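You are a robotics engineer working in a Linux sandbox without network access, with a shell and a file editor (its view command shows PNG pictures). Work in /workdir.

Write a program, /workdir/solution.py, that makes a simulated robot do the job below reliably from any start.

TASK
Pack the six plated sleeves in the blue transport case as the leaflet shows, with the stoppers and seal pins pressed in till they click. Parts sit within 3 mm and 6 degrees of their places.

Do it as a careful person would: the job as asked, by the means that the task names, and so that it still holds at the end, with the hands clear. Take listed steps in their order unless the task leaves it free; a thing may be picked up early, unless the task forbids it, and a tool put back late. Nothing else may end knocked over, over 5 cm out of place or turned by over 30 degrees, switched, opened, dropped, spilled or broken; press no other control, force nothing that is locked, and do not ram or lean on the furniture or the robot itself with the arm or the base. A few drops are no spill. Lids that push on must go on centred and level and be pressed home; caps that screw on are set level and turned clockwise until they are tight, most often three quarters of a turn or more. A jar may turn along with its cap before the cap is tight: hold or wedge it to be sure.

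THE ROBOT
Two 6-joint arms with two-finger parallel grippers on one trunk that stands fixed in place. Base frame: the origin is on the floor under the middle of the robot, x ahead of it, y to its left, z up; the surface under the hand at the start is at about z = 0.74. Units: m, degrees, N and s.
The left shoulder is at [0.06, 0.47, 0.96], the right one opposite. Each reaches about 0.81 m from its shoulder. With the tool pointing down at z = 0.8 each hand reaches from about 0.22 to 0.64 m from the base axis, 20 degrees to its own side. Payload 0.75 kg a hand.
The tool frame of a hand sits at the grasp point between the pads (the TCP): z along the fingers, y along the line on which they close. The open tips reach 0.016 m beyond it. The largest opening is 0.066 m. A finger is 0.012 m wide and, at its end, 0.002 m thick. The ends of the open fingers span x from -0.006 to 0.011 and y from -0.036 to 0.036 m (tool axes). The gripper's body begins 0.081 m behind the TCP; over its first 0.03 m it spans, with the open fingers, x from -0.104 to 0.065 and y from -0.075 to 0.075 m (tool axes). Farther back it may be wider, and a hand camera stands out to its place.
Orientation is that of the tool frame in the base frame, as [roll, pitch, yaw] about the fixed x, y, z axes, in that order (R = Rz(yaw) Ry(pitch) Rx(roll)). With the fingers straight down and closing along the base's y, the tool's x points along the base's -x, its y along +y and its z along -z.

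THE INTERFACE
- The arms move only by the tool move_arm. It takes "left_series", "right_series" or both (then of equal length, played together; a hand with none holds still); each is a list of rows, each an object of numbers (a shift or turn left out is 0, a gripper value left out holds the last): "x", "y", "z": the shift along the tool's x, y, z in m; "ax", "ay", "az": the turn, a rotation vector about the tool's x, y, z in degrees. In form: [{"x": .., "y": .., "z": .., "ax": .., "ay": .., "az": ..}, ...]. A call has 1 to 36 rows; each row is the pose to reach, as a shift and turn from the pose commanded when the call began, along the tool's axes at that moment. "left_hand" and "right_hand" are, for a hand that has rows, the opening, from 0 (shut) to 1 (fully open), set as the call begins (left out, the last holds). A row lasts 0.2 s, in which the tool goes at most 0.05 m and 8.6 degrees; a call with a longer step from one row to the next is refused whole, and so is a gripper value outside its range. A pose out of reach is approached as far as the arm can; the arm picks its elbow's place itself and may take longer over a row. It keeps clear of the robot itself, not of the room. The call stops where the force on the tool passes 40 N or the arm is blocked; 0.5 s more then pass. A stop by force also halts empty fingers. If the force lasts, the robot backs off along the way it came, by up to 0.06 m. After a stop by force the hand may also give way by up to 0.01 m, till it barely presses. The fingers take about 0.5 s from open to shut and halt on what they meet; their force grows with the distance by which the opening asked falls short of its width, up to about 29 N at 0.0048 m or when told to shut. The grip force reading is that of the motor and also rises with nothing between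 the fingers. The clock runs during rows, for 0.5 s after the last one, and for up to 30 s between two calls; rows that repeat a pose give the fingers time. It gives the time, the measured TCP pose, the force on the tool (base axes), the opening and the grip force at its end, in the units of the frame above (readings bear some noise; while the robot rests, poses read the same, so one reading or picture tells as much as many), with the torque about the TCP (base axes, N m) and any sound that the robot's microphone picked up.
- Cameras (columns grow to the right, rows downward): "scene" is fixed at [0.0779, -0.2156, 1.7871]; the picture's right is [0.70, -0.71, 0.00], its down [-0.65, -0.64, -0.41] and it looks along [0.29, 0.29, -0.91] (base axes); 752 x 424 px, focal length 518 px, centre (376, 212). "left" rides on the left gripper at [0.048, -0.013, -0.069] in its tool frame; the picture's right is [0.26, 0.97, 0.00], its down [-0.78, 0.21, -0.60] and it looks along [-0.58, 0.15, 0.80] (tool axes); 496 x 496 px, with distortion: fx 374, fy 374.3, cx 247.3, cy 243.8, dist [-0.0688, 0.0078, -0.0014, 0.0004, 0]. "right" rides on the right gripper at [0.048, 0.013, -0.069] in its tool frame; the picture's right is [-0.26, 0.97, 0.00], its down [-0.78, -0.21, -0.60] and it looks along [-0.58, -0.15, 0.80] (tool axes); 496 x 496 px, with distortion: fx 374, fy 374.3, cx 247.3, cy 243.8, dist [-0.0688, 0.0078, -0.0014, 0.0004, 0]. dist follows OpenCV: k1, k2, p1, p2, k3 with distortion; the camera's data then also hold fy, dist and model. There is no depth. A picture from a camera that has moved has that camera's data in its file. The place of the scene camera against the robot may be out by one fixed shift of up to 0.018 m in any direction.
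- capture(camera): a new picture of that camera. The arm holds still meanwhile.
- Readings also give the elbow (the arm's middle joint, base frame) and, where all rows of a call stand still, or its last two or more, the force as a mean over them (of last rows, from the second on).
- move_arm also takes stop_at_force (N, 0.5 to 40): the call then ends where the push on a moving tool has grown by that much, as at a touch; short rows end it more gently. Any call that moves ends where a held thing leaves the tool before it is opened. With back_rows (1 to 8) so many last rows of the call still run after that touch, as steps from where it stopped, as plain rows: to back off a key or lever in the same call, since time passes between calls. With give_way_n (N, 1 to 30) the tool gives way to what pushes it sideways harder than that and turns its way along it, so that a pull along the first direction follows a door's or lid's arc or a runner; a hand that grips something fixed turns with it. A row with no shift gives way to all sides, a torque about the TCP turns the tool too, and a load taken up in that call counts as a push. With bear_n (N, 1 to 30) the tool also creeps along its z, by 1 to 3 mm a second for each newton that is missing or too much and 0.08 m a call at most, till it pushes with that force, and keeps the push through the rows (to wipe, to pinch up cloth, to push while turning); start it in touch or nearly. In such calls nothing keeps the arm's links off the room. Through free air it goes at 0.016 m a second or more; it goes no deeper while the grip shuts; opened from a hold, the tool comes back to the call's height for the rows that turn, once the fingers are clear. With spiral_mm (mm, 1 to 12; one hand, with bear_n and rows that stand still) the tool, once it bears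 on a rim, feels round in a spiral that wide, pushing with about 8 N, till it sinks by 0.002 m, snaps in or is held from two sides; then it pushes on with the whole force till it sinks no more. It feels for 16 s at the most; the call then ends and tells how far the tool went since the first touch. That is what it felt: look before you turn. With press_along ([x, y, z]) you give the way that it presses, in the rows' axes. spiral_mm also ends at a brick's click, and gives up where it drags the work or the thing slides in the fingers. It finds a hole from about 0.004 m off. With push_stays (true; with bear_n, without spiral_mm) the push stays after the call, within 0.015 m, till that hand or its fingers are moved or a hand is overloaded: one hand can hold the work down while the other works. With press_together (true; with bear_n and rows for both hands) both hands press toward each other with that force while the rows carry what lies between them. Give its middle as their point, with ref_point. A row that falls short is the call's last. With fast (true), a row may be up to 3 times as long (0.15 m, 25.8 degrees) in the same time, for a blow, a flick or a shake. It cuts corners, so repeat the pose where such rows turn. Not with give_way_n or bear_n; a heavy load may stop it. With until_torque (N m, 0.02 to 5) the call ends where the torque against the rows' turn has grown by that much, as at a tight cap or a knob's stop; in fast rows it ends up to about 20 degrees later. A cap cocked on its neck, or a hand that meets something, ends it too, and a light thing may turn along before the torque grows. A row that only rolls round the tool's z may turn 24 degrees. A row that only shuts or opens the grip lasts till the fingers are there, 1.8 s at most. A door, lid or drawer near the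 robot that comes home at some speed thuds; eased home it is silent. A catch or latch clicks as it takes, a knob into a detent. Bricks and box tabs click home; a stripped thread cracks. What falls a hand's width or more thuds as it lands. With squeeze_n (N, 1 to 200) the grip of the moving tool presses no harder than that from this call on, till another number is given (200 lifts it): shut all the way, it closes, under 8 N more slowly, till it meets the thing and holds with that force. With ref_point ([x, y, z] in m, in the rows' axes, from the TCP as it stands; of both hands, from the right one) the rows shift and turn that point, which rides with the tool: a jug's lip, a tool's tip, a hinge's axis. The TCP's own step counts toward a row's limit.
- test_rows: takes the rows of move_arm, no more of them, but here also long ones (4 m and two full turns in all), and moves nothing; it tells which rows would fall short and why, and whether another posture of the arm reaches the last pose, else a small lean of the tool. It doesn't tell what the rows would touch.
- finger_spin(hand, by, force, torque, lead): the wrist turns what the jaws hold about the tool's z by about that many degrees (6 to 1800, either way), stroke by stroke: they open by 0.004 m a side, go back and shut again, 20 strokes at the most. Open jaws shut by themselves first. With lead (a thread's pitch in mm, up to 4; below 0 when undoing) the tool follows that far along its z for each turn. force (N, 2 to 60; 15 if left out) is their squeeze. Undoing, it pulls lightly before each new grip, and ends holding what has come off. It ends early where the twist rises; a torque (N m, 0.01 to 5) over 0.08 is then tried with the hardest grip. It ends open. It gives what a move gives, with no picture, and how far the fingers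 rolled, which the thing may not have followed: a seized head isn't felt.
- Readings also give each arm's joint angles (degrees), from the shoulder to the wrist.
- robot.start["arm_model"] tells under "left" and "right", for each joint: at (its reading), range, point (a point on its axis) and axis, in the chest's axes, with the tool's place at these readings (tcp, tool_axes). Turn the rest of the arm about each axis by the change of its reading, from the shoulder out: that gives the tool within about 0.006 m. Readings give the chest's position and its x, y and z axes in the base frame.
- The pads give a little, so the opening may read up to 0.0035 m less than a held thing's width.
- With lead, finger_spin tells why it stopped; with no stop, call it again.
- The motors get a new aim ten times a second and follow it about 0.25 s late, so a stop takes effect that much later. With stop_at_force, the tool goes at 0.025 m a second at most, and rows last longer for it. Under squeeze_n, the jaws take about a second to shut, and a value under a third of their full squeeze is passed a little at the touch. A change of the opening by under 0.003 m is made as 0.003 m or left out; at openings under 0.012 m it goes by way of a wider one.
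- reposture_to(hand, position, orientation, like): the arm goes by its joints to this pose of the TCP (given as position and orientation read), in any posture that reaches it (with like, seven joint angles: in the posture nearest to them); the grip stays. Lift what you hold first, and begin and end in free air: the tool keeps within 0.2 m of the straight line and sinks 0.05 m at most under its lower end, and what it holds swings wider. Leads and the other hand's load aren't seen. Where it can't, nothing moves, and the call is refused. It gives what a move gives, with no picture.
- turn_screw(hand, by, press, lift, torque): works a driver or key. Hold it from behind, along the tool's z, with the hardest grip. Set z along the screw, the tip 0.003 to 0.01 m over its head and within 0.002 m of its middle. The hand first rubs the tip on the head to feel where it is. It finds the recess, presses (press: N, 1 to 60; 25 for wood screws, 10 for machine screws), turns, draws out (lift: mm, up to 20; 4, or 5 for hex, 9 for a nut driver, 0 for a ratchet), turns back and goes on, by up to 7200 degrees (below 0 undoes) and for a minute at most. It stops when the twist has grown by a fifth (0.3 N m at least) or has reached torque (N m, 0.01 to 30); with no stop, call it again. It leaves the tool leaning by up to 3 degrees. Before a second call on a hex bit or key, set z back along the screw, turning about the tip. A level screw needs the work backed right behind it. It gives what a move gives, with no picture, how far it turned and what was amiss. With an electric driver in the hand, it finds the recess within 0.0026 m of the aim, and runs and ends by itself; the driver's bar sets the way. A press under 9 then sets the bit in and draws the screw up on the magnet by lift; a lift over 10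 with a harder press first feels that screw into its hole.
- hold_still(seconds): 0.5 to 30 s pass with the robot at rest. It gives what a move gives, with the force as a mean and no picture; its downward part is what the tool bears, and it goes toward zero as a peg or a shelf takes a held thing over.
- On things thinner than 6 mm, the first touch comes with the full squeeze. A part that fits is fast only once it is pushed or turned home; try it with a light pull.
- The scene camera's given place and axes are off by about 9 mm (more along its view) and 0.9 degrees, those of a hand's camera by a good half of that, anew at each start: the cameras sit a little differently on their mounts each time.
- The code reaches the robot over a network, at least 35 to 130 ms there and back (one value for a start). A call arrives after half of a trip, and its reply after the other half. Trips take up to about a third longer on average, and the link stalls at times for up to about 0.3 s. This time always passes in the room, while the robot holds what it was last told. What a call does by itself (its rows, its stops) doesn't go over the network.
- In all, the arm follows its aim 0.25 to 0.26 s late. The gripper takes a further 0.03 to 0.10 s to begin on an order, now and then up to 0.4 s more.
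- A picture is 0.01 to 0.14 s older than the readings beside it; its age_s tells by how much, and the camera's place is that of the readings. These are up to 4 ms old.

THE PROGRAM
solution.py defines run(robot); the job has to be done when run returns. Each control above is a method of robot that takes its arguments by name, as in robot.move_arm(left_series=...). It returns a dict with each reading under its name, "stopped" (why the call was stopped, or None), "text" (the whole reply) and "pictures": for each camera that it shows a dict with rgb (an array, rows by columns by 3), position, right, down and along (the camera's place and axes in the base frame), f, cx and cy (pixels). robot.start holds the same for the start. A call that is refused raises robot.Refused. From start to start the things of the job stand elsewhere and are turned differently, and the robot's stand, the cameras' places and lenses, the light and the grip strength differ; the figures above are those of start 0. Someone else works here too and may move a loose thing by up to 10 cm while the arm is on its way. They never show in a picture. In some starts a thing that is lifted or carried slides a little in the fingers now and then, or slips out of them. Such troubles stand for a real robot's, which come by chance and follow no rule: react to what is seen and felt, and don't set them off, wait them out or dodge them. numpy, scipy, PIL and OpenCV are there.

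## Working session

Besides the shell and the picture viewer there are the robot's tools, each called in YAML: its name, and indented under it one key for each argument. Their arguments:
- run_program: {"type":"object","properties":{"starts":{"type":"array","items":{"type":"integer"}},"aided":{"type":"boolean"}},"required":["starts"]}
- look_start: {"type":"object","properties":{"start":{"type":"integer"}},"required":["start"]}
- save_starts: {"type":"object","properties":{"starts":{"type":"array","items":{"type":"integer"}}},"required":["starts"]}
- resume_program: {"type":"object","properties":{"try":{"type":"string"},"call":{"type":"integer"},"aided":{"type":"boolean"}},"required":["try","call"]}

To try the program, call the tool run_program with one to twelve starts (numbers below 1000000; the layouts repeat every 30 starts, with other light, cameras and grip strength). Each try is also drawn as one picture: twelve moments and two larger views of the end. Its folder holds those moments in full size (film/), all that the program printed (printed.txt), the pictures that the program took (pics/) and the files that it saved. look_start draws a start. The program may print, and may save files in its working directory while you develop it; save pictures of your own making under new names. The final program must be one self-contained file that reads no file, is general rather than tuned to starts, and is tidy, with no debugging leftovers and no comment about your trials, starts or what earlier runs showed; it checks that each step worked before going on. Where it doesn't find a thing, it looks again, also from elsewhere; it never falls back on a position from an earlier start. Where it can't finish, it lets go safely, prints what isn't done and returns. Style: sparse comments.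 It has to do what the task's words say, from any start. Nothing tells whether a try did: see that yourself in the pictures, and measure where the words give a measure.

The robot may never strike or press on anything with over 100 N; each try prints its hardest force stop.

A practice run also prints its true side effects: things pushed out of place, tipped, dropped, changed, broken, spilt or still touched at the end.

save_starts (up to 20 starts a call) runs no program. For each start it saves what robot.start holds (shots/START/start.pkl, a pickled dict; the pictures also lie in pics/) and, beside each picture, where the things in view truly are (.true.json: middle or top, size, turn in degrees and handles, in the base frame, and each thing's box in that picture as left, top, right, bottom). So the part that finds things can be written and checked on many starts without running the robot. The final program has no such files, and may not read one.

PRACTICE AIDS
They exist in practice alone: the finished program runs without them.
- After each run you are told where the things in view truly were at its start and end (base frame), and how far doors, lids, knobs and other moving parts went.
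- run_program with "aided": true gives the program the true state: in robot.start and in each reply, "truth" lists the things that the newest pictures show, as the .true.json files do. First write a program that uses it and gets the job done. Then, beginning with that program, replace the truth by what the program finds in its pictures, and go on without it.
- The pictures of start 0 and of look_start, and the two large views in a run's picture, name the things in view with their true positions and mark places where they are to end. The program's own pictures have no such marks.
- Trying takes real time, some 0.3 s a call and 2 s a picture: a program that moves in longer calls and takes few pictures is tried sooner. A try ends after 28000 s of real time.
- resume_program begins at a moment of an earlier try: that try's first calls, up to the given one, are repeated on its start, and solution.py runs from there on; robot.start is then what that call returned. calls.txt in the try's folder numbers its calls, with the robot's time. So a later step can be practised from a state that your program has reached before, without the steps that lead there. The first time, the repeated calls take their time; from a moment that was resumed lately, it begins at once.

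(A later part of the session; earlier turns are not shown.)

```bash
cd /workdir && cat src/c_shapes.py src/d_vision.py
```

```text
# ---------------------------------------------------------------- shapes (given in mm)

def box(x, y, z):
    """Corners of a box; a single number is a half-width."""
    return np.array(grid(*[(-a, a) if np.isscalar(a) else a for a in (x, y, z)]), float).T


def lathe(*profile, sides=40):
    a = (np.arange(sides) + 0.5) * 2 * np.pi / sides
    return np.vstack([np.c_[r * np.cos(a), r * np.sin(a), np.full(sides, z)] for r, z in profile])


def rounded(x, y, z, radius):
    ball = lathe(*[(radius * np.cos(a), radius * np.sin(a)) for a in np.radians((-75, -45, -15, 15, 45, 75))], sides=12)
    return np.where(ball > 0, [x, y, z[1]], [-x, -y, z[0]]) + ball - radius * np.sign(ball)


def mirrored(solid, axis):
    return [solid, solid * np.where(np.arange(3) == axis, -1, 1)]


class Shape:
    """Convex solids: those that show the shape's colour, and plain ones that only hide and collide."""

    def __init__(self, name, colour, solids, plain=(), weight=0):
        self.name, self.colour, self.weight = name, colour, weight
        self.solids, self.plain = [s * MM for s in solids], [s * MM for s in plain]
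        self.planes = [np.unique(ConvexHull(s).equations.round(6), axis=0) for s in self.solids + self.plain]
        self.corners = np.vstack(self.solids + self.plain)
        self.centre = (self.corners.min(0) + self.corners.max(0)) / 2
        self.radius = norm(self.corners - self.centre, axis=1).max()


class Part:
    """A thing at a place: on its own in the base frame, or packed and then in the frame of its holder."""

    def __init__(self, shape, place, holder=None):
        self.shape, self.place, self.holder = shape, place, holder
        self.patches, self.failures = None, 0

    @property
    def pose(self):
        return self.holder.pose @ self.place if self.holder else self.place

    @pose.setter
    def pose(self, where):
        self.place = inv(self.holder.pose) @ where if self.holder else where

    @property
    def centre(self):
        return apply(self.pose, self.shape.centre)


def finger_solids(width):
    blade = np.vstack([box((-1.4, 8.8), (0, 1.7), (16,)), box((-21.3, 20.7), (5.7, 26.2), (-40.5,))])
    knuckle = lathe((9.5, 7), (9.5, 26), sides=20)[:, [0, 2, 1]] + [19.5, 0, -51]
    root = box((-26, 22), (6.5, 27), (-62, -41))
    return [s for solid in (blade, knuckle, root) for s in mirrored(solid * MM + [0, width * 0.505, 0], 1)]


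CASE = Shape('case', 'blue', [
    box(68.7, 46.2, (0, 3)),
    *mirrored(np.vstack([box((66, 69), 44.6, (0, 34.8)), box((66, 67.15), 44.5, (40,))]), 0),
    *mirrored(np.vstack([box(66.9, (43.5, 46.4), (0, 34.8)), box(66.9, (43.5, 44.5), (40,))]), 1),
    *mirrored(box((66, 68.7), 46.2, (0, 20)), 0),
    *mirrored(box((68, 73), 46.45, (16.7, 19.7)), 0), *mirrored(box(69, (46, 50.6), (16.7, 19.7)), 1),
    *mirrored(box((68, 109), 11.6, (0, 20)), 0)], weight=2)
LONG = Shape('long divider', 'white', [
    *mirrored(np.vstack([box((24.5, 65.5), 1.5, (0, 31)), box((26.4, 65.5), 1.5, (34,))]), 0),
    np.vstack([box(20.5, 1.5, (0, 31)), box(18.6, 1.5, (34,))]), box(65.5, 1.5, (0, 17))])
SHORT = Shape('short divider', 'white', [
    *mirrored(np.vstack([box((2, 43), 1.5, (3, 34)), box((3.9, 43), 1.5, (0,))]), 0), box(43, 1.5, (17, 34))])
SLEEVE = Shape('sleeve', 'gold', [lathe((16.3, 0), (17.05, 0.7), (17.05, 57.4), (16.4, 58))], weight=1.4)
BORE = Shape('bore', 'dark', [lathe((11, 56.9), (11, 57))])
STOPPER = Shape('stopper', 'green', [lathe((9.7, 0), (10.3, 2), (10.3, 10.5)), lathe((15.05, 10.5), (15.05, 11.6)),
                                     lathe((6.7, 11.6), (6.7, 25.3), (6, 26))])
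HOOD = Shape('hood', 'blue', [rounded(35, 8, (64, 88), 3), *mirrored(box((73, 109.3), 11.6, (0, 3.7)), 0),
                              *mirrored(box((73, 75), 11.6, (0, 18)), 0)], [box(73.2, 50.3, (0, 64.5))], weight=1.6)
CLOSED = Shape('case', 'blue', [s / MM for s in CASE.solids] + [s / MM + [0, 0, 20] for s in HOOD.solids], [HOOD.plain[0] / MM + [0, 0, 20]])
PIN = Shape('seal pin', 'red', [lathe((8.95, 15), (8.95, 31.4), (7, 33.1), sides=12), lathe((2.2, 0), (3.9, 1.8), (3.9, 15))])
RACK = Shape('rack', 'brown', [box(75.1, 50.1, (0, 18))])
BLOCK = Shape('pin block', 'brown', [box(40, 15, (0, 20))])
LEAFLET = Shape('leaflet', 'white', [np.vstack([box((0, 130), 210, (0,)), box((115, 130), 210, (265,))])])


def resting(shape, *turns, yaws=(0,)):
    """Poses in which a shape stands on z = 0."""
    return [turn('z', yaw) @ shift(z=-apply(T, shape.corners)[:, 2].min()) @ T for T in turns for yaw in yaws]


UPRIGHT, ON_SIDE = np.eye(4), turn('y', 90)
for kind in (CASE, HOOD, RACK, BLOCK):
    kind.rests = resting(kind, UPRIGHT, yaws=range(0, 180, 10))
for kind in (LONG, SHORT):
    kind.rests = resting(kind, turn('x', 90), yaws=range(0, 360, 15))
SLEEVE.rests = resting(SLEEVE, UPRIGHT)
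STOPPER.rests = resting(STOPPER, UPRIGHT)
PIN.rests = resting(PIN, ON_SIDE, yaws=range(0, 360, 20))


# ---------------------------------------------------------------- pictures

COLOURS = {
    'blue': lambda u, v, light: (v - 0.5 * u - 0.66) / 0.15,
    'green': lambda u, v, light: np.minimum(-u - 0.36, 0.35 - v) / 0.15,
    'red': lambda u, v, light: (u - 0.45) / 0.15,
    'gold': lambda u, v, light: np.minimum(-v - 1.6 * u - 0.13, u + 0.3) / 0.08,
    'brown': lambda u, v, light: np.min([u - 0.055, 0.4 - u, (v + 1.6 * u + 0.1) / 2], 0) / 0.035,
    'black': lambda u, v, light: (0.6 - light) / 0.1,
    'dark': lambda u, v, light: (0.33 - light) / 0.1,
    'white': lambda u, v, light: np.min([v - 0.11, 0.66 - v + 0.5 * u, 0.05 - u, (light - 0.42) / 2], 0) / 0.07,
}
BORDER = 14


def sample(image, uv):
    uv = uv.astype(np.float32)
    return cv2.remap(image, uv[..., 0], uv[..., 1], cv2.INTER_LINEAR)


def chroma(rgb):
    logs = np.log(np.maximum(rgb, 0) + 4)
    return logs[..., 0] - logs[..., 1], logs[..., 2] - logs[..., 1]


def wood_colour(image):
    """Chroma and brightness of the table top in a picture that shows much of it."""
    pixels = image[::3, ::3].reshape(-1, 3)
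    pixels = pixels[pixels.max(1) > 60]
    uv = np.array(chroma(pixels)).T
    counts, us, vs = np.histogram2d(*uv.T, (18, 22), [[-0.02, 0.34], [-0.58, -0.14]])
    i, j = np.unravel_index(cv2.GaussianBlur(counts, (0, 0), 1).argmax(), counts.shape)
    near = norm(uv - [us[i] + 0.01, vs[j] + 0.01], axis=1) < 0.06
    return np.r_[np.median(uv[near], 0), np.median(pixels[near, 1])] if near.sum() > 1500 else None


class View:
    """An undistorted picture of a hand camera."""

    def __init__(self, arm, picture, of_fingers=False):
        self.arm, self.q = arm, arm.q
        self.focal = np.array([picture['f'], picture['fy']])
        self.middle = np.array([picture['cx'], picture['cy']]) + BORDER
        K = np.array([[picture['f'], 0, picture['cx']], [0, picture['fy'], picture['cy']], [0, 0, 1]])
        rows, columns = picture['rgb'].shape[:2]
        mx, my = cv2.initUndistortRectifyMap(K, np.array(picture['dist'], float), None, K + np.outer([BORDER, BORDER, 0], [0, 0, 1]),
                                             (columns + 2 * BORDER, rows + 2 * BORDER), cv2.CV_32FC1)
        self.image = cv2.GaussianBlur(cv2.remap(picture['rgb'], mx, my, cv2.INTER_CUBIC).astype(np.float32), (0, 0), 0.7)
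        self.free = ((mx > 1) & (my > 1) & (mx < columns - 2) & (my < rows - 2)).astype(np.float32)
        if not of_fingers:
            self.free[cv2.dilate(self.paint(finger_solids(arm.width), inv(arm.mount)), np.ones((9, 9))) > 0] = 0
        wood = wood_colour(self.image)
        if wood is not None:
            arm.woods.append(wood)
        self.update()

    def update(self):
        self.pose = self.arm.tool(self.q) @ self.arm.mount
        self.from_world = inv(self.pose)

    def pixels(self, C):
        return C[..., :2] / np.maximum(C[..., 2:], 1e-3) * self.focal + self.middle

    def ground(self, uv, z):
        ray = self.pose[:3, :3] @ np.r_[(uv - self.middle) / self.focal, 1]
        return self.pose[:3, 3] + ray * (z - self.pose[2, 3]) / min(ray[2], -0.05)

    def paint(self, solids, T, scale=1):
        mask = np.zeros(self.free[::scale, ::scale].shape, np.uint8)
        for solid in solids:
            uv = np.clip(self.pixels(apply(T, solid)) / scale, -2e4, 2e4)
            cv2.fillConvexPoly(mask, cv2.convexHull(np.round(uv * 16).astype(np.int32)), 1, shift=4)
        return mask

    def score(self, colour, rgb):
        """From -1 to 1: how surely these pixels have that colour."""
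        wood = np.median(self.arm.woods, 0)
        u, v = chroma(rgb)
        return np.clip(COLOURS[colour](u - wood[0], v - wood[1], rgb[..., 1] / wood[2]), -1, 1)

    def contour(self, shape, T, step=4):
        """Points of the shape on its outline, and the outline's normals in the picture."""
        hulls, points, normals, owners = [], [], [], []
        for solid in shape.solids:
            C = apply(T, solid)
            if C[:, 2].min() < 0.008:
                continue
            uv = self.pixels(C)
            i = cv2.convexHull(uv.astype(np.float32), returnPoints=False)[:, 0]
            j = np.roll(i, -1)
            length = norm(uv[j] - uv[i], axis=1) + 1e-9
            n = (uv[j] - uv[i])[:, ::-1] * [1, -1] / length[:, None]
            n *= np.sign((n * (uv[i] - uv[i].mean(0))).sum())
            run = np.r_[0, np.cumsum(length)]
            t = np.arange(step / 2, run[-1], step)
            e = np.searchsorted(run, t) - 1
            a = (t - run[e]) / length[e]
            a = a * C[i[e], 2] / (a * C[i[e], 2] + (1 - a) * C[j[e], 2])
            points.append(solid[i[e]] + (solid[j[e]] - solid[i[e]]) * a[:, None])
            normals.append(n[e])
            owners.append(np.full(len(e), len(hulls)))
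            hulls.append((n, (n * uv[i]).sum(1)))
        if not hulls:
            return np.zeros((0, 3)), np.zeros((0, 2))
        X, N, owner = map(np.concatenate, (points, normals, owners))
        uv = self.pixels(apply(T, X))
        keep = self.shows(uv)
        X, N, owner, outside = X[keep], N[keep], owner[keep], (uv + 2 * N)[keep]
        keep = np.ones(len(X), bool)
        for k, (n, d) in enumerate(hulls):
            keep &= (owner == k) | ((outside @ n.T - d).max(1) > 0)
        return X[keep], N[keep]

    def shows(self, uv):
        i = np.clip(np.round(uv), 0, np.array(self.free.shape[::-1]) - 1).astype(int)
        return self.free[i[..., 1], i[..., 0]] * (i > 0).all(-1) > 0

    def covered(self, part):
        solids = [s for s in part.shape.solids + part.shape.plain if apply(self.from_world @ part.pose, s)[:, 2].max() > 0.02]
        return cv2.dilate(self.paint(solids, self.from_world @ part.pose, 2), np.ones((5, 5))) > 0

    def guess(self, shape, rest, uv, area, signed):
        """Slides a resting pose over a patch: how well it matches, and where."""
        middle = apply(rest, shape.solids[0].mean(0))
        at = self.ground(uv, TABLE + middle[2])
        if not in_area(at):
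            return None
        for _ in range(2):
            mask = self.paint(shape.solids, self.from_world @ shift(*(at - middle)) @ rest, 2)
            if not 0.15 < area / max(mask.sum(), 1) < 5:
                return None
            template = 2.0 * mask - cv2.dilate(mask, np.ones((7, 7)))
            x, y, w, h = cv2.boundingRect((template != 0).astype(np.uint8))
            r = int(0.45 * max(w, h))
            window = np.pad(signed, r)[y:y + h + 2 * r, x:x + w + 2 * r]
            match = cv2.matchTemplate(window, template[y:y + h, x:x + w].astype(np.float32), cv2.TM_CCORR)
            uv = uv + 2 * (np.array(np.unravel_index(match.argmax(), match.shape))[::-1] - r)
            at = self.ground(uv, TABLE + middle[2])
        return (match.max(), shift(*(at - middle)) @ rest) if in_area(at) else None

    def edges(self, shape, where, others, reach):
        """Outline points with a colour edge nearby: points, normals, edge places and the number sought."""
        T = self.from_world @ where
        X, N = self.contour(shape, T)
        eye, P = self.pose[:3, 3], apply(where, X)
        keep = ~hidden(apply(inv(where), eye), X, shape.planes[len(shape.solids):], -0.0006)
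        lone = keep.copy()
        for other in others:
            in_line = blocks(other, eye, eye + (P - eye) * 3, 0.0012)
            if in_line.any():
                keep &= ~(in_line if other.shape.colour == shape.colour else blocks(other, eye, P, 0.0012))
                lone &= ~in_line | (other.shape.colour == 'blue')
        X, N, lone = X[keep], N[keep], lone[keep]
        if len(X) < 4:
            return X[:0], N[:0], np.zeros(0), 0
        uv, t = self.pixels(apply(T, X)), np.arange(-reach - 4, reach + 5)
        at = uv[:, None] + N[:, None] * t[:, None]
        rgb = sum(sample(self.image, at + k * N[:, None, ::-1] * [1, -1]) for k in (-1.2, 0, 1.2)) / 3
        windows = np.lib.stride_tricks.sliding_window_view
        free = windows(sample(self.free, at) > 0.99, 8, 1).all(2)
        steps = windows(self.score(shape.colour, rgb), 8, 1) @ np.repeat([1., -1.], 4) * free
        if shape.colour in ('gold', 'white', 'red'):
            against_case = windows(self.score('blue', rgb), 8, 1) @ np.repeat([-1., 1.], 4) * free
            steps = np.maximum(steps, against_case * lone[:, None])
        k, row = np.argmax(steps - 0.06 * abs(t[3:-4] + 0.5), 1), np.arange(len(X))
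        good = steps[row, k] > 4.2
        run = rgb[row[:, None], k[:, None] + np.arange(8)]
        inner, outer = run[:, :2].mean(1), run[:, -2:].mean(1)
        d = inner - outer - 0.7 * (inner - outer).mean(1, keepdims=True)
        share = ((run - outer[:, None]) * d[:, None]).sum(2) / (((inner - outer) * d).sum(1)[:, None] + 1e-6)
        edge = (N * uv).sum(1) + t[k] + np.clip(share, -0.3, 1.3).sum(1) - 0.5
        return X[good], N[good], edge[good], int((good | free[:, reach]).sum())


def in_area(point):
    return 0.2 < point[0] < 0.85 and abs(point[1]) < 0.68


def hidden(eye, ends, solids, margin):
    """Which lines of sight pass through any of the solids, given by their planes."""
    out = np.zeros(len(ends), bool)
    for planes in solids:
        a = planes[:, :3] @ eye + planes[:, 3] - margin
        b = ends @ planes[:, :3].T + planes[:, 3] - margin
        t = a / np.where(a == b, 1e-12, a - b)
        enter = np.where(a > 0, np.where(b < 0, t, 2), 0).max(1)
        out |= enter < np.where((b > 0) & (a <= 0), t, 1).min(1)
    return out


def blocks(part, eye, ends, margin):
    rays, towards = ends - eye, part.centre - eye
    t = np.clip(rays @ towards / (rays * rays).sum(1), 0, 1)
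    near = norm(rays * t[:, None] - towards, axis=1) < part.shape.radius + margin
    if near.any():
        back = inv(part.pose)
        near[near] = hidden(apply(back, eye), apply(back, ends[near]), part.shape.planes, margin)
    return near


class Fit:
    """Pose of a shape whose outline matches the views; doubt is the prior's covariance in the given frame."""

    def __init__(self, shape, where, views, others, frame, doubt, reaches=(16, 8, 4, 3), view_doubt=spread(0.3, 0.1)):
        x, local, prior = np.zeros(6), inv(frame) @ where, np.linalg.inv(doubt)
        for reach in reaches:
            found = [view.edges(shape, frame @ twist(x) @ local, others, reach) for view in views]
            sigma = max(reach / 4, 0.6)
            for _ in range(4):
                H, g, misses, moved = prior.copy(), prior @ x, [], twist(x) @ local
                for view, (X, N, edge, _) in zip(views, found):
                    T, P = view.from_world @ frame, apply(moved, X)
                    C = apply(T, P)
                    miss, pull = (N * view.pixels(C)).sum(1) - edge, N * view.focal
                    slope = np.c_[pull, -(pull * C[:, :2]).sum(1) / C[:, 2]] / C[:, 2:] @ T[:3, :3]
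                    J = np.c_[slope, np.cross(P, slope)]
                    weighted = J.T * 0.2 / (sigma ** 2 + miss ** 2)
                    soften = np.linalg.inv(np.eye(6) + weighted @ J @ view_doubt)
                    H, g = H + soften @ weighted @ J, g + soften @ weighted @ miss
                    misses.append(miss)
                x = untwist(twist(-np.linalg.solve(H, g)) @ twist(x))
        self.pose, self.change, self.doubt = frame @ twist(x) @ local, x, np.linalg.inv(H)
        self.information = H - prior
        self.sought = sum(f[3] for f in found)
        self.hits = int((abs(np.concatenate(misses)) < 1.3).sum())
        self.share = self.hits / max(self.sought, 1)


def search(shape, views, known, verify):
    """Yields parts for patches of the shape's colour that no known part explains."""
    for view in views:
        signed = (view.score(shape.colour, view.image) * view.free)[::2, ::2].astype(np.float32)
        for part in known:
            signed[view.covered(part)] = 0
        patches = cv2.morphologyEx((signed > 0.3).astype(np.uint8), cv2.MORPH_OPEN, np.ones((2, 2)))
        _, labels, stats, middles = cv2.connectedComponentsWithStats(patches)
        for k in 1 + np.argsort(-stats[1:, 4])[:12]:
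            if stats[k, 4] < 12 or signed[labels == k].mean() < 0.3:
                continue
            guesses = [view.guess(shape, rest, 2 * middles[k], stats[k, 4], signed) for rest in shape.rests]
            guesses = sorted((g for g in guesses if g), key=lambda g: -g[0])[:4]
            fits = [verify(view, where) for score, where in guesses if score > 0.8 * guesses[0][0]]
            if any(fits):
                part = Part(shape, max((f for f in fits if f), key=lambda f: f.hits - 0.5 * f.sought).pose)
                signed[view.covered(part)] = 0
                yield part


# ---------------------------------------------------------------- calibration

CALIBRATION_DOUBT = np.r_[0.8, 0.8, 0.8, 2.5, 2.5, 2.5, [0.0012] * 3, 0.004, 0.009, 0.004, [0.002] * 3, [0.003] * 3, [0.3] * 3]


def calibrate(arms, sightings, places):
    """Fits both arms' errors and the case's places (x, y, yaw) to sightings of the case."""
    def misses(z):
        out = [z[:42] / np.tile(CALIBRATION_DOUBT, 2)]
        cases = on_table(*z[42:].reshape(-1, 3).T)
        for arm, x in zip(arms, z[:42].reshape(2, -1)):
            arm.calibrate(x)
            mine = [s[1:] for s in sightings if s[0] is arm]
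            if mine:
                q, place, seen, weight = map(np.array, zip(*mine))
                error = untwist(inv(arm.tool(q) @ arm.mount @ seen) @ cases[place])
                error = (weight @ error[..., None])[..., 0]
                out.append((error / (1 + (error ** 2).sum(1, keepdims=True) / 25) ** 0.25).ravel())
        return np.concatenate(out)

    scale = np.r_[CALIBRATION_DOUBT, CALIBRATION_DOUBT, np.tile([0.01, 0.01, 2], len(places))]
    start = np.r_[arms[0].calibration, arms[1].calibration, np.ravel(places)]
    best = least_squares(lambda z: misses(z * scale), start / scale, method='lm', xtol=1e-5, ftol=1e-5).x * scale
    return best[42:].reshape(-1, 3).tolist(), misses(best)[42:]


def sighting(view, fit, place):
    soft = fit.information @ np.linalg.inv(np.eye(6) + spread(0.25, 0.12) @ fit.information)
    values, vectors = np.linalg.eigh((soft + soft.T) / 2)
    return view.arm, view.q, place, view.from_world @ fit.pose, np.sqrt(np.maximum(values, 0))[:, None] * vectors.T


def find_mount(arm, views):
    """Fits the camera's place on the hand to the outline of the fingers."""
    doubt = spread((6, 6, 10), 0.5)
    for k, (view, width) in enumerate(views + views):
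        fingers = Shape('fingers', 'black', [s / MM for s in finger_solids(width)[:4]])
        fit = Fit(fingers, view.pose @ inv(arm.mount), [view], [], view.pose, doubt,
                  (48, 24, 12, 6, 3) if k == 0 else (12, 6, 3), spread(0.15, 0.03))
        if fit.hits > 60:
            arm.mount, doubt = inv(fit.pose) @ view.pose, fit.doubt
    return doubt[0, 0] < MM ** 2
```

```bash
cd /workdir && cat src/e_space.py src/f_scene.py src/g_plan.py
```

```text
# ---------------------------------------------------------------- free space

MARGINS = np.array([1.5, 4, 8, 15]) * MM
CELL, ORIGIN, CELLS = 0.0015, np.array([0.0, -0.8]), (660, 1070)


def wire(solid, step):
    """Points along the edges of a solid with eight corners, ordered as box gives them."""
    pairs = [(i, i | bit) for i in range(8) for bit in (1, 2, 4) if not i & bit]
    return np.vstack([np.linspace(solid[i], solid[j], int(norm(solid[i] - solid[j]) / step) + 2) for i, j in pairs])


BLADE = wire(np.vstack([box((-1.6, 9), (0, 1.9), (16,)), box((-22, 21), (5.7, 26.2), (-41,))]), 4.5) * MM
KNUCKLE = wire(box((-27, 31), (6, 28), (-62, -43)), 15) * MM
BODY = np.vstack([wire(box((-37, 41), 77, (-98, -68)), 20), wire(box((41, 66), 25, (-100, -70)), 25),
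                  wire(box((-120, -37), 26, (-150, -92)), 28), wire(box(28, 28, (-230, -100)), 45)]) * MM


def hand_points(width):
    finger = np.vstack([BLADE, KNUCKLE]) + [0, width / 2, 0]
    return np.vstack(mirrored(finger, 1)), BODY


@functools.cache
def skin(shape, step=0.008):
    """Points that outline a shape closely enough for collision and sight tests."""
    points = []
    for solid in shape.solids + shape.plain:
        low, high = solid.min(0), solid.max(0)
        inside = np.array(grid(*[np.linspace(a, b, int((b - a) / 0.02) + 3)[1:-1] for a, b in zip(low[:2], high)], low[2:3])).T
        points += [wire(solid, step) if len(solid) == 8 else solid, inside]
    points = np.vstack(points)
    return points[np.unique(np.round(points / step * 1.5), axis=0, return_index=True)[1]]


class Terrain:
    """Height maps of the parts, grown by each of the margins."""

    def __init__(self, parts):
        self.maps = np.full((len(MARGINS),) + CELLS, TABLE + 0.0012, np.float32)
        for part in parts:
            if part.patches is None or not np.array_equal(part.patches[0], part.pose):
                part.patches = part.pose.copy(), list(self.patches(part))
            for window, heights in part.patches[1]:
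                self.maps[window] = np.maximum(self.maps[window], heights)

    @staticmethod
    def patches(part):
        for solid, planes in zip(part.shape.solids + part.shape.plain, part.shape.planes):
            corners, planes = apply(part.pose, solid), planes @ inv(part.pose)
            low, high = (np.clip((c[:2] - ORIGIN) / CELL, 0, CELLS).astype(int)
                         for c in (corners.min(0) - 0.022, corners.max(0) + 0.022))
            x, y = (ORIGIN[k] + CELL * np.arange(low[k], high[k], dtype=np.float32) for k in (0, 1))
            top = np.zeros((len(MARGINS), len(x), len(y)), np.float32) + corners[:, 2].max() + MARGINS[:, None, None]
            bottom = np.zeros_like(top)
            for a, b, c, d in planes:
                z = (MARGINS[:, None, None] - a * x[:, None] - b * y - d) / (c if abs(c) > 1e-4 else 1e-4)
                top, bottom = (np.minimum(top, z), bottom) if c > -1e-4 else (top, np.maximum(bottom, z))
            yield np.s_[:, low[0]:high[0], low[1]:high[1]], np.where(top > bottom, top, 0)

    def room(self, poses, points):
        """For each pose, how many of the margins its points keep."""
        rooms, points = np.zeros(len(poses), int), np.c_[points, np.ones(len(points))].T.astype(np.float32)
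        for k in range(0, len(poses), 200):
            x, y, z = (shift(*-ORIGIN) @ poses[k:k + 200])[:, :3].astype(np.float32).swapaxes(0, 1) @ points
            i, j = (np.clip(c / CELL + 0.5, 0, n - 1).astype(int) for c, n in zip((x, y), CELLS))
            rooms[k:k + 200] = (z > self.maps.reshape(len(MARGINS), -1).take(i * CELLS[1] + j, 1)).all(-1).sum(0)
        return rooms

    def hand_room(self, poses, width):
        fingers, body = hand_points(width)
        room = self.room(poses, body)
        room = np.where(room > 2, room, 0)
        room[room > 0] = np.minimum(room[room > 0], self.room(poses[room > 0], fingers))
        return room


# ---------------------------------------------------------------- knowing the table

ON_TABLE = spread((10, 10, 0.6), (0.25, 0.25, 15))
UNSEEN = Part(Shape('anything', None, [box((100, 990), 790, (0, 110)), box((670, 990), 790, (0, 280))]), on_table(0, 0))
STAND = Part(Shape('stand', None, [box((0, 205), 790, (0, 85)), *mirrored(box((0, 140), (300, 640), (0, 125)), 1),
                                   *mirrored(box((0, 125), (405, 535), (0, 260)), 1)]), on_table(0, 0))
WANTED = {HOOD: 1, RACK: 1, BLOCK: 1, SLEEVE: 6, STOPPER: 6, PIN: 2}


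class Scene:
    """Where things are, and how to move the hands among them."""

    def __init__(self, robot):
        self.robot = robot
        self.arms = [Arm(robot, 'left'), Arm(robot, 'right')]
        self.parts, self.case = [UNSEEN], None
        self.sightings, self.places = [], []

    def all(self, shape):
        return [part for part in self.parts if part.shape is shape]

    def packed(self, shape):
        return [part for part in self.all(shape) if part.holder]

    def loose(self, shape):
        return [part for part in self.all(shape) if not part.holder]

    def others(self, *parts):
        return [part for part in self.parts if part not in parts and part is not UNSEEN]

    def terrain(self, *without):
        gone = [*without, *(arm.load for arm in self.arms if arm.load)]
        return Terrain([STAND] + [part for part in self.parts if part not in gone and part.holder not in gone])

    def route(self, arm, T, terrain):
        """Joint angles up, across and down to a pose, no higher than is needed."""
        here = arm.tool()
        points = np.vstack(hand_points(arm.width) + ((apply(arm.grasp, skin(arm.load.shape)),) if arm.load else ()))
        for lift in (0, 0.01, 0.02, 0.035, 0.05, 0.07, 0.1, 0.13, 0.17, 0.22, 0.28):
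            top = max(here[2, 3], T[2, 3]) + lift
            up, down = (arm.within_reach(shift(z=np.linspace(0, top - P[2, 3], int((top - P[2, 3]) / 0.015) + 2)) @ P)
                        for P in (here, T))
            span = max(abs(down[-1] - up[-1]) / [3, 3, 4, 6, 6, 7])
            across = up[-1] + np.outer(ease(int(span) + 1), down[-1] - up[-1])
            swept = arm.tool(np.linspace(up[-1], down[-1], 3 * int(span) + 2))
            safe = norm((T - here)[:2, 3]) < 0.09 or apply(swept, points)[..., 2].min() > TABLE + 0.066
            if safe and terrain.room(swept, points).min() == len(MARGINS):
                break
        return [*(up[1:] if top - here[2, 3] > MM else []), *across, *(down[-2::-1] if top - T[2, 3] > MM else [])]

    def travel(self, arm, T, width=None):
        for other in self.arms:
            if other is not arm and not other.parked:
                self.park(other)
        arm.parked = False
        for _ in range(3):
            if arm.follow(self.route(arm, T, self.terrain()), learn=arm.in_step, width=width):
                return arm.in_step or arm.sync()
        raise Trouble(f'the {arm.side} arm is blocked')

    def park(self, arm):
        T = shift(*arm.shoulder[:2], 1.0) @ turn('z', -5 * arm.sign) @ shift(0.25) @ aim(0, 0)
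        if arm.follow(self.route(arm, T, self.terrain()), learn=arm.in_step) and not arm.in_step:
            arm.sync()
        arm.parked = True

    def see(self, arm, of_fingers=False):
        view = View(arm, self.robot.capture(camera=arm.side)['pictures'][arm.side], of_fingers)
        if arm.load:
            arm.load.pose = arm.tool(view.q) @ arm.grasp
        return view

    def vantages(self, arm, part, turns, distances, width, where=None):
        """Reachable, free tool poses that show a part: poses, shares in sight and distances."""
        points = apply(part.pose if where is None else where, skin(part.shape))
        points = points[::len(points) // 60 + 1]
        k, d, up, side = grid(range(len(turns)), distances, (-0.05, -0.25, -0.42), (-0.2, 0, 0.2))
        ray = np.c_[side, up, np.ones(len(up))]
        aimed = apply(arm.mount, ray / norm(ray, axis=1, keepdims=True) * d[:, None])
        T = shift(*points.mean(0)) @ pose(turns[k, :3, :3]) @ shift(*-aimed.T)
        keep = arm.slack(arm.joints(T)) > 3
        keep[keep] = self.terrain().hand_room(T[keep], width) == len(MARGINS)
        if arm.load and keep.any():
            keep[keep] = self.terrain().room(T[keep], apply(arm.grasp, skin(arm.load.shape))) == len(MARGINS)
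        T, d = T[keep], d[keep]
        local = apply(inv(T), points).reshape(-1, 3)
        C = apply(inv(arm.mount), local)
        shown = (abs(C[:, :2]).max(1) < 0.62 * C[:, 2])
        screens = [Part(Shape('fingers', 'black', [s / MM for s in finger_solids(width)]), np.eye(4))]
        for screen in screens + ([Part(arm.load.shape, arm.grasp)] if arm.load else []):
            shown[shown] = ~blocks(screen, arm.mount[:3, 3], local[shown], 0.001)
        shown = shown.reshape(len(T), len(points))
        best = np.argsort(d - shown.mean(1))[:max(40, len(turns))]
        for i in best:
            for other in self.others(part, arm.load):
                if other.holder is not part:
                    shown[i] &= ~blocks(other, apply(T[i] @ arm.mount, np.zeros(3)), points, 0)
        return T[best], shown[best].mean(1), d[best]

    def facing(self, arm, point):
        return np.degrees(np.arctan2(*(point - arm.shoulder)[1::-1]))

    def tour(self, arm, part, count, distances):
        """Views of a part from postures that differ as much as they can."""
        azimuth, tilt, lean, roll = grid((-30, 0, 30), (-15, 0, 15, 30, 45), (-10, 10), (-80, -40, 0, 40, 80, 130, -130))
        turns = aim(self.facing(arm, part.centre) + azimuth, tilt) @ turn('x', lean) @ turn('z', roll)
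        T, shares, _ = self.vantages(arm, part, turns, distances, OPENING)
        T = T[shares >= 0.8 * shares.max(initial=0)]
        q, chosen = arm.joints(T) * [3, 2, 1.5, 1, 1.5, 0.8], [0]
        for _ in range(min(count, len(T)) - 1):
            chosen.append(norm(q[:, None] - q[chosen], axis=2).min(1).argmax())
        for i in sorted(chosen[:len(T)], key=lambda i: q[i, 5]):
            self.travel(arm, T[i])
            yield self.see(arm)

    def overview(self, swing=0):
        views = []
        for arm in self.arms:
            for azimuth, r in ((10, 0.25), (-20, 0.25), (-48, 0.25), (-72, 0.3), (-55, 0.47), (-30, 0.45), (-5, 0.45)):
                self.travel(arm, shift(*arm.shoulder[:2], 1.0) @ turn('z', arm.sign * azimuth + swing / 3) @ shift(r) @ aim(swing, 0), OPENING)
                views.append(self.see(arm))
        return views

    def learn_hands(self):
        for arm in self.arms:
            self.park(arm)
        for arm in self.arms:
            views = []
            for azimuth, width in ((-20, OPENING), (-5, 0.03), (10, 0.008), (-40, 0.045), (-60, OPENING)):
                self.travel(arm, shift(*arm.shoulder[:2], 0.95) @ turn('z', arm.sign * azimuth) @ shift(0.28) @ aim(0, -10), width)
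                views.append((self.see(arm, of_fingers=True), arm.width))
            if not arm.woods or not find_mount(arm, views):
                raise Trouble(f'the {arm.side} camera shows no table or no fingers')

    def sight_case(self, view, where, rough=False):
        """Adds a sighting of the case, if the view gives a good one."""
        others = self.others(self.case)
        if rough:
            signed = (view.score('blue', view.image) * view.free)[::2, ::2].astype(np.float32)
            uv = view.pixels(apply(view.from_world @ where, CASE.solids[0].mean(0)))
            guess = view.guess(CASE, pose(where[:3, :3]), uv, view.paint(CASE.solids, view.from_world @ where, 2).sum(), signed)
            where = guess[1] if guess else where
        fit = Fit(CASE, where, [view], others, where, spread(15, 4), (20, 10, 5, 3, 3), spread(0, 0))
        if fit.hits > 70 and fit.share > 0.7:
            self.sightings.append(sighting(view, fit, len(self.places) - 1))
            return fit

    def recalibrate(self):
        self.places = calibrate(self.arms, self.sightings, self.places)[0]
        self.case.pose = on_table(*self.places[-1])

    def learn_arms(self):
        def verify(view, where):
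            fit = Fit(CASE, where, [view], [], where, spread((20, 20, 12), (3, 3, 10)), (20, 10, 5, 3))
            return fit if fit.hits > 90 and fit.share > 0.7 and abs(fit.pose[2, 3] - TABLE) < 0.04 else None

        for swing in (0, 30, -30):
            views = self.overview(swing)
            self.case = next(search(CASE, views, [], verify), None)
            if self.case:
                break
        else:
            raise Trouble('the case is nowhere to be seen')
        self.places = [[*self.case.pose[:2, 3], yaw_of(self.case.pose)]]
        self.case.pose = on_table(*self.places[0])
        for arm in self.arms[::-1]:
            for view in self.tour(arm, self.case, 12, (0.24, 0.28, 0.33)):
                if self.sight_case(view, self.case.pose, rough=True) and len(self.sightings) % 4 == 0:
                    self.recalibrate()
            if sum(s[0] is arm for s in self.sightings) < 5:
                raise Trouble(f'the {arm.side} camera does not make out the case')
        self.recalibrate()
        for view in views:
            view.update()
            self.sight_case(view, self.case.pose)
        self.recalibrate()
        for view in views:
            view.update()
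        return views

    def find_leaflet(self, views):
        x, y = grid(np.arange(0.5, 0.9, 0.004), np.arange(-0.7, 0.7, 0.004))
        total, count = 0, 0.5
        for view in views:
            uv = view.pixels(apply(view.from_world, np.c_[x, y, np.full(len(x), TABLE)])).reshape(100, -1, 2)
            seen = view.shows(uv)
            total, count = total + seen * view.score('white', sample(view.image, np.clip(uv, 0, 999))), count + seen
        white, best = (total / count).astype(np.float32), (0,)
        for yaw in range(-30, 31):
            u, v, _ = apply(turn('z', -yaw), np.c_[np.array(grid(range(-40, 41), range(-62, 63))).T * 4, np.zeros(81 * 125)]).T
            template = np.where((0 < u) & (abs(v) < 210), 1, -1) * (abs(u) < 24) * (abs(v) < 245)
            match = cv2.filter2D(white, -1, template.reshape(81, 125).astype(np.float32), borderType=cv2.BORDER_CONSTANT)[:75]
            best = max(best, (match.max(), x[match.argmax()], y[match.argmax()], yaw))
        return [Part(LEAFLET, on_table(*best[1:]))] if best[0] > 500 else []

    def settled_fit(self, shape, where, views, others, doubt=ON_TABLE):
        centre = apply(where, shape.centre)
        views = [v for v in views if norm(v.pose[:3, 3] - centre) < 0.6 and
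                 v.shows(v.pixels(apply(v.from_world @ where, shape.corners))).any()]
        views = sorted(views, key=lambda v: norm(v.pose[:3, 3] - centre))[:6]
        return Fit(shape, where, views, others, shift(*centre), doubt) if views else None

    def discover(self, shape, views):
        def verify(_, where):
            fit = self.settled_fit(shape, where, views, self.others())
            return fit if fit and fit.hits >= 16 and fit.share > 0.55 else None

        for part in search(shape, views, self.others(), verify):
            if all(norm(part.centre - other.centre) > 0.012 for other in self.all(shape)):
                self.parts.append(part)

    def find_dividers(self, views):
        for rack in self.all(RACK):
            options = []
            for yaw in (0, 180):
                fits = [(shape, self.settled_fit(shape, rack.pose @ turn('z', yaw) @ shift(0, y, 0.008), views, self.others(),
                                                 spread((3, 3, 0.5), (1.5, 1.5, 1))))
                        for shape, y in ((LONG, 0.035), (SHORT, 0), (SHORT, -0.035))]
                options.append([(shape, fit) for shape, fit in fits if fit and fit.hits > 15])
            best = max(options, key=lambda fits: sum(fit.hits - 0.5 * fit.sought for _, fit in fits))
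            self.parts += [Part(shape, fit.pose) for shape, fit in best]

    def survey(self):
        self.learn_hands()
        views = self.learn_arms()
        self.parts += [self.case] + self.find_leaflet(views)
        for swing in (30, -30, None):
            for shape, number in WANTED.items():
                if len(self.all(shape)) < number:
                    self.discover(shape, views)
            if swing is None or all(len(self.all(shape)) >= number for shape, number in WANTED.items()):
                break
            views += self.overview(swing)
        self.find_dividers(views)
        self.parts.remove(UNSEEN)


# ---------------------------------------------------------------- grasps and moves

TIP = np.array([3.7, 0, 16]) * MM
FLOOR, PLUGGED = 0.004, 0.048
CARRY = 3.5
DIVIDERS = LONG, SHORT
SMALL = SLEEVE, STOPPER, PIN
ORDER = LONG, SHORT, SLEEVE, STOPPER, HOOD, PIN


class Grips:
    """Ways to hold a shape: tool poses in its frame, their costs, and the turns that leave it the same."""

    def __init__(self, ways, spins, width, opening, rise):
        x, y, z, azimuth, tilt, self.cost = np.array(ways, float).T
        self.poses = shift(x * MM, y * MM, z * MM) @ aim(azimuth, tilt) @ shift(*-TIP)
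        self.spins = turn('z', np.array(spins, float))
        self.width, self.loose, self.opening, self.rise = np.array([width, width + 10, opening, rise]) * MM


def sine(degrees):
    return abs(np.sin(np.radians(degrees)))


def steepness(tilt):
    return (tilt / 40) ** 2 + 0.3 * (tilt < 0)


TILTS, ROUND = np.arange(-55, 61, 5), range(0, 360, 10)
GRIPS = {
    CASE: Grips([(x, -45, 29, 0, t, steepness(t) / 2 + abs(x) / 30) for x in (-45, 0, 45) for t in TILTS if t * x > -1500 and t * x < 2100] +
                [(-67.5, y, 29, 90, t, steepness(t) / 2 + 1.5) for y in (-22, 22) for t in TILTS if -800 < t * y < 1100] +
                [(x, -45, 29, 180, t, steepness(t) / 2 + abs(x) / 30) for x in (-45, 0, 45) for t in TILTS if t * x < 1500 and t * x > -2100] +
                [(-67.5, y, 29, -90, t, steepness(t) / 2 + 1.5) for y in (-22, 22) for t in TILTS if -1100 < t * y < 800],
                (0, 180), 3, 20, 30),
    LONG: Grips([(x, 0, 24, 0, t, steepness(t) + c) for x, c in ((0, 0), (-11, 0), (-34, 0.5), (-44, 1.2), (11, 0.3)) for t in TILTS],
                (0, 180), 3, 18, 50),
    SHORT: Grips([(x, 0, 24, 0, t, steepness(t) + c) for x, c in ((-14, 0), (-20, 0.1), (14, 0.6), (20, 0.7)) for t in TILTS],
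                 (0, 180), 3, 18, 50),
    SLEEVE: Grips([(0, 0, 50, 0, t, steepness(t)) for t in TILTS], ROUND, 34, 50, 70),
    STOPPER: Grips([(0, 0, 15 + 4 * sine(t), 0, t, steepness(t)) for t in TILTS], ROUND, 13.4, 30, 30),
    HOOD: Grips([(x, 0, 69 + 4 * sine(t), 0, t, steepness(t) + abs(x) / 15) for x in (0, -18) for t in TILTS], (0, 180), 16, 36, 65),
    PIN: Grips([(1.5 * np.sin(np.radians(t)), 0, 24, 0, t, abs(abs(t) - 40) / 30 + 2.5 * (-60 < t < 0)) for t in range(-140, 141, 5)],
               ROUND, 17.3, 32, 30),
}


class Move:
    """One arm takes a part with a grasp and puts it at a pose: a goal, or a spot on the way."""

    def __init__(self, arm, part, choice, target, goal, cost):
        self.arm, self.part, self.choice, self.target, self.goal, self.cost = arm, part, choice, target, goal, cost
        self.grasp = GRIPS[part.shape].spins[choice[1]] @ GRIPS[part.shape].poses[choice[0]]


def strain(arm, T, width, rise, terrain):
    """How awkward each tool pose is; infinite if it is out of reach or in collision."""
    cost = np.full(T.shape[:-2], np.inf)
    ok = T[..., 2, 2] < -0.45
    q = arm.joints(T[ok])
    reached = (arm.slack(q) > 2) & (arm.slack(arm.joints(shift(z=rise) @ T[ok])) > 0)
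    ok[ok], q = reached, q[reached]
    cost[ok] = (np.array([np.inf, 1.5, 0.5, 0.15, 0])[terrain.hand_room(T[ok], width)]
                + (np.maximum(78 - q[:, 2], 0) / 24) ** 2 + (np.maximum(q[:, 1] - 52, 0) / 12) ** 2
                + (np.maximum(32 - q[:, 4], 0) / 14) ** 2 + (q[:, 3] / 70) ** 2 + (q[:, 5] / 150) ** 2)
    return cost


def holds(arm, shape, states, terrain, width):
    """For each pose of a shape and each grasp: the least cost, and the spin that gives it."""
    grips = GRIPS[shape]
    T = np.asarray(states)[:, None, None] @ grips.spins @ grips.poses[:, None]
    level = abs(T[..., 2, 1]) < 0.12
    cost = np.full(level.shape, np.inf)
    cost[level] = strain(arm, T[level], width, grips.rise, terrain)
    return cost.min(2), cost.argmin(2)


def free_spots(shape, terrain, number, keep_off=None):
    """Resting poses with room around them, spread over the middle of the table."""
    x, y, k = grid(np.arange(0.28, 0.6, 0.02), np.arange(-0.4, 0.41, 0.02), range(len(shape.rests)))
    order = np.argsort(np.hypot(x - 0.38, y / 2) + np.random.default_rng(0).uniform(0, 0.15, len(x)))[:3000]
    T = on_table(x[order], y[order]) @ np.array(shape.rests)[k[order]]
    for ground in (terrain, keep_off) if keep_off else (terrain,):
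        T = T[ground.room(shift(z=0.002) @ T, skin(shape)) == len(MARGINS)]
    return list(T[:number])


def plan(arms, part, goals, terrain, relays=True):
    """The first move of the cheapest way to bring a part to one of the goals."""
    shape, grips = part.shape, GRIPS[part.shape]
    arms = [arm for arm in arms if arm.load in (None, part)]
    chance, best = np.random.default_rng(part.failures), None
    for number in (0, 60) if relays and shape not in DIVIDERS else (0,):
        states = [part.pose, *goals, *(free_spots(shape, terrain, number) if number else [])]
        ends = slice(1, len(goals) + 1)
        tables = [holds(arm, shape, states, terrain, grips.opening) for arm in arms]
        for arm, (cost, spin) in zip(arms, tables):
            cost[ends], spin[ends] = holds(arm, shape, goals, terrain, grips.loose)
            cost += chance.uniform(0, 0.4 * min(part.failures, 4), cost.shape)
            if any(other.load for other in arms):
                cost[0] = np.inf
            if arm.load:
                cost[0, arm.choice[0]], spin[0] = 0, arm.choice[1]
        queue, done = [(0, 0, ())], set()
        while queue:
            total, i, first = heapq.heappop(queue)
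            if 0 < i <= len(goals):
                a, g, j = first
                taken, put = tables[a][1][[0, j], g]
                best = Move(arms[a], part, (g, taken), states[j] @ grips.spins[put] @ inv(grips.spins[taken]),
                            j - 1 if j <= len(goals) else None, total)
                break
            if i in done:
                continue
            done.add(i)
            for a, (cost, _) in enumerate(tables):
                legs = cost[i] + cost + grips.cost + CARRY
                for j in np.flatnonzero(np.isfinite(legs.min(1))):
                    heapq.heappush(queue, (total + legs[j].min(), j, first or (a, legs[j].argmin(), j)))
        if best and best.cost < 2 * CARRY + 1:
            break
    return best


def seats(shape):
    """Where the parts of a shape belong, in the frame of the case."""
    cells = [shift(x, y, FLOOR) for x in (-0.045, 0, 0.045) for y in (-0.0225, 0.0225)]
    return {LONG: [shift(z=FLOOR)], SHORT: [shift(x, 0, FLOOR) @ turn('z', 90) for x in (-0.0225, 0.0225)],
            SLEEVE: cells, STOPPER: [cell @ shift(z=PLUGGED) for cell in cells], HOOD: [shift(z=0.02)],
            PIN: [shift(x, 0, 0.0087) for x in (-0.097, 0.097)]}[shape]
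```

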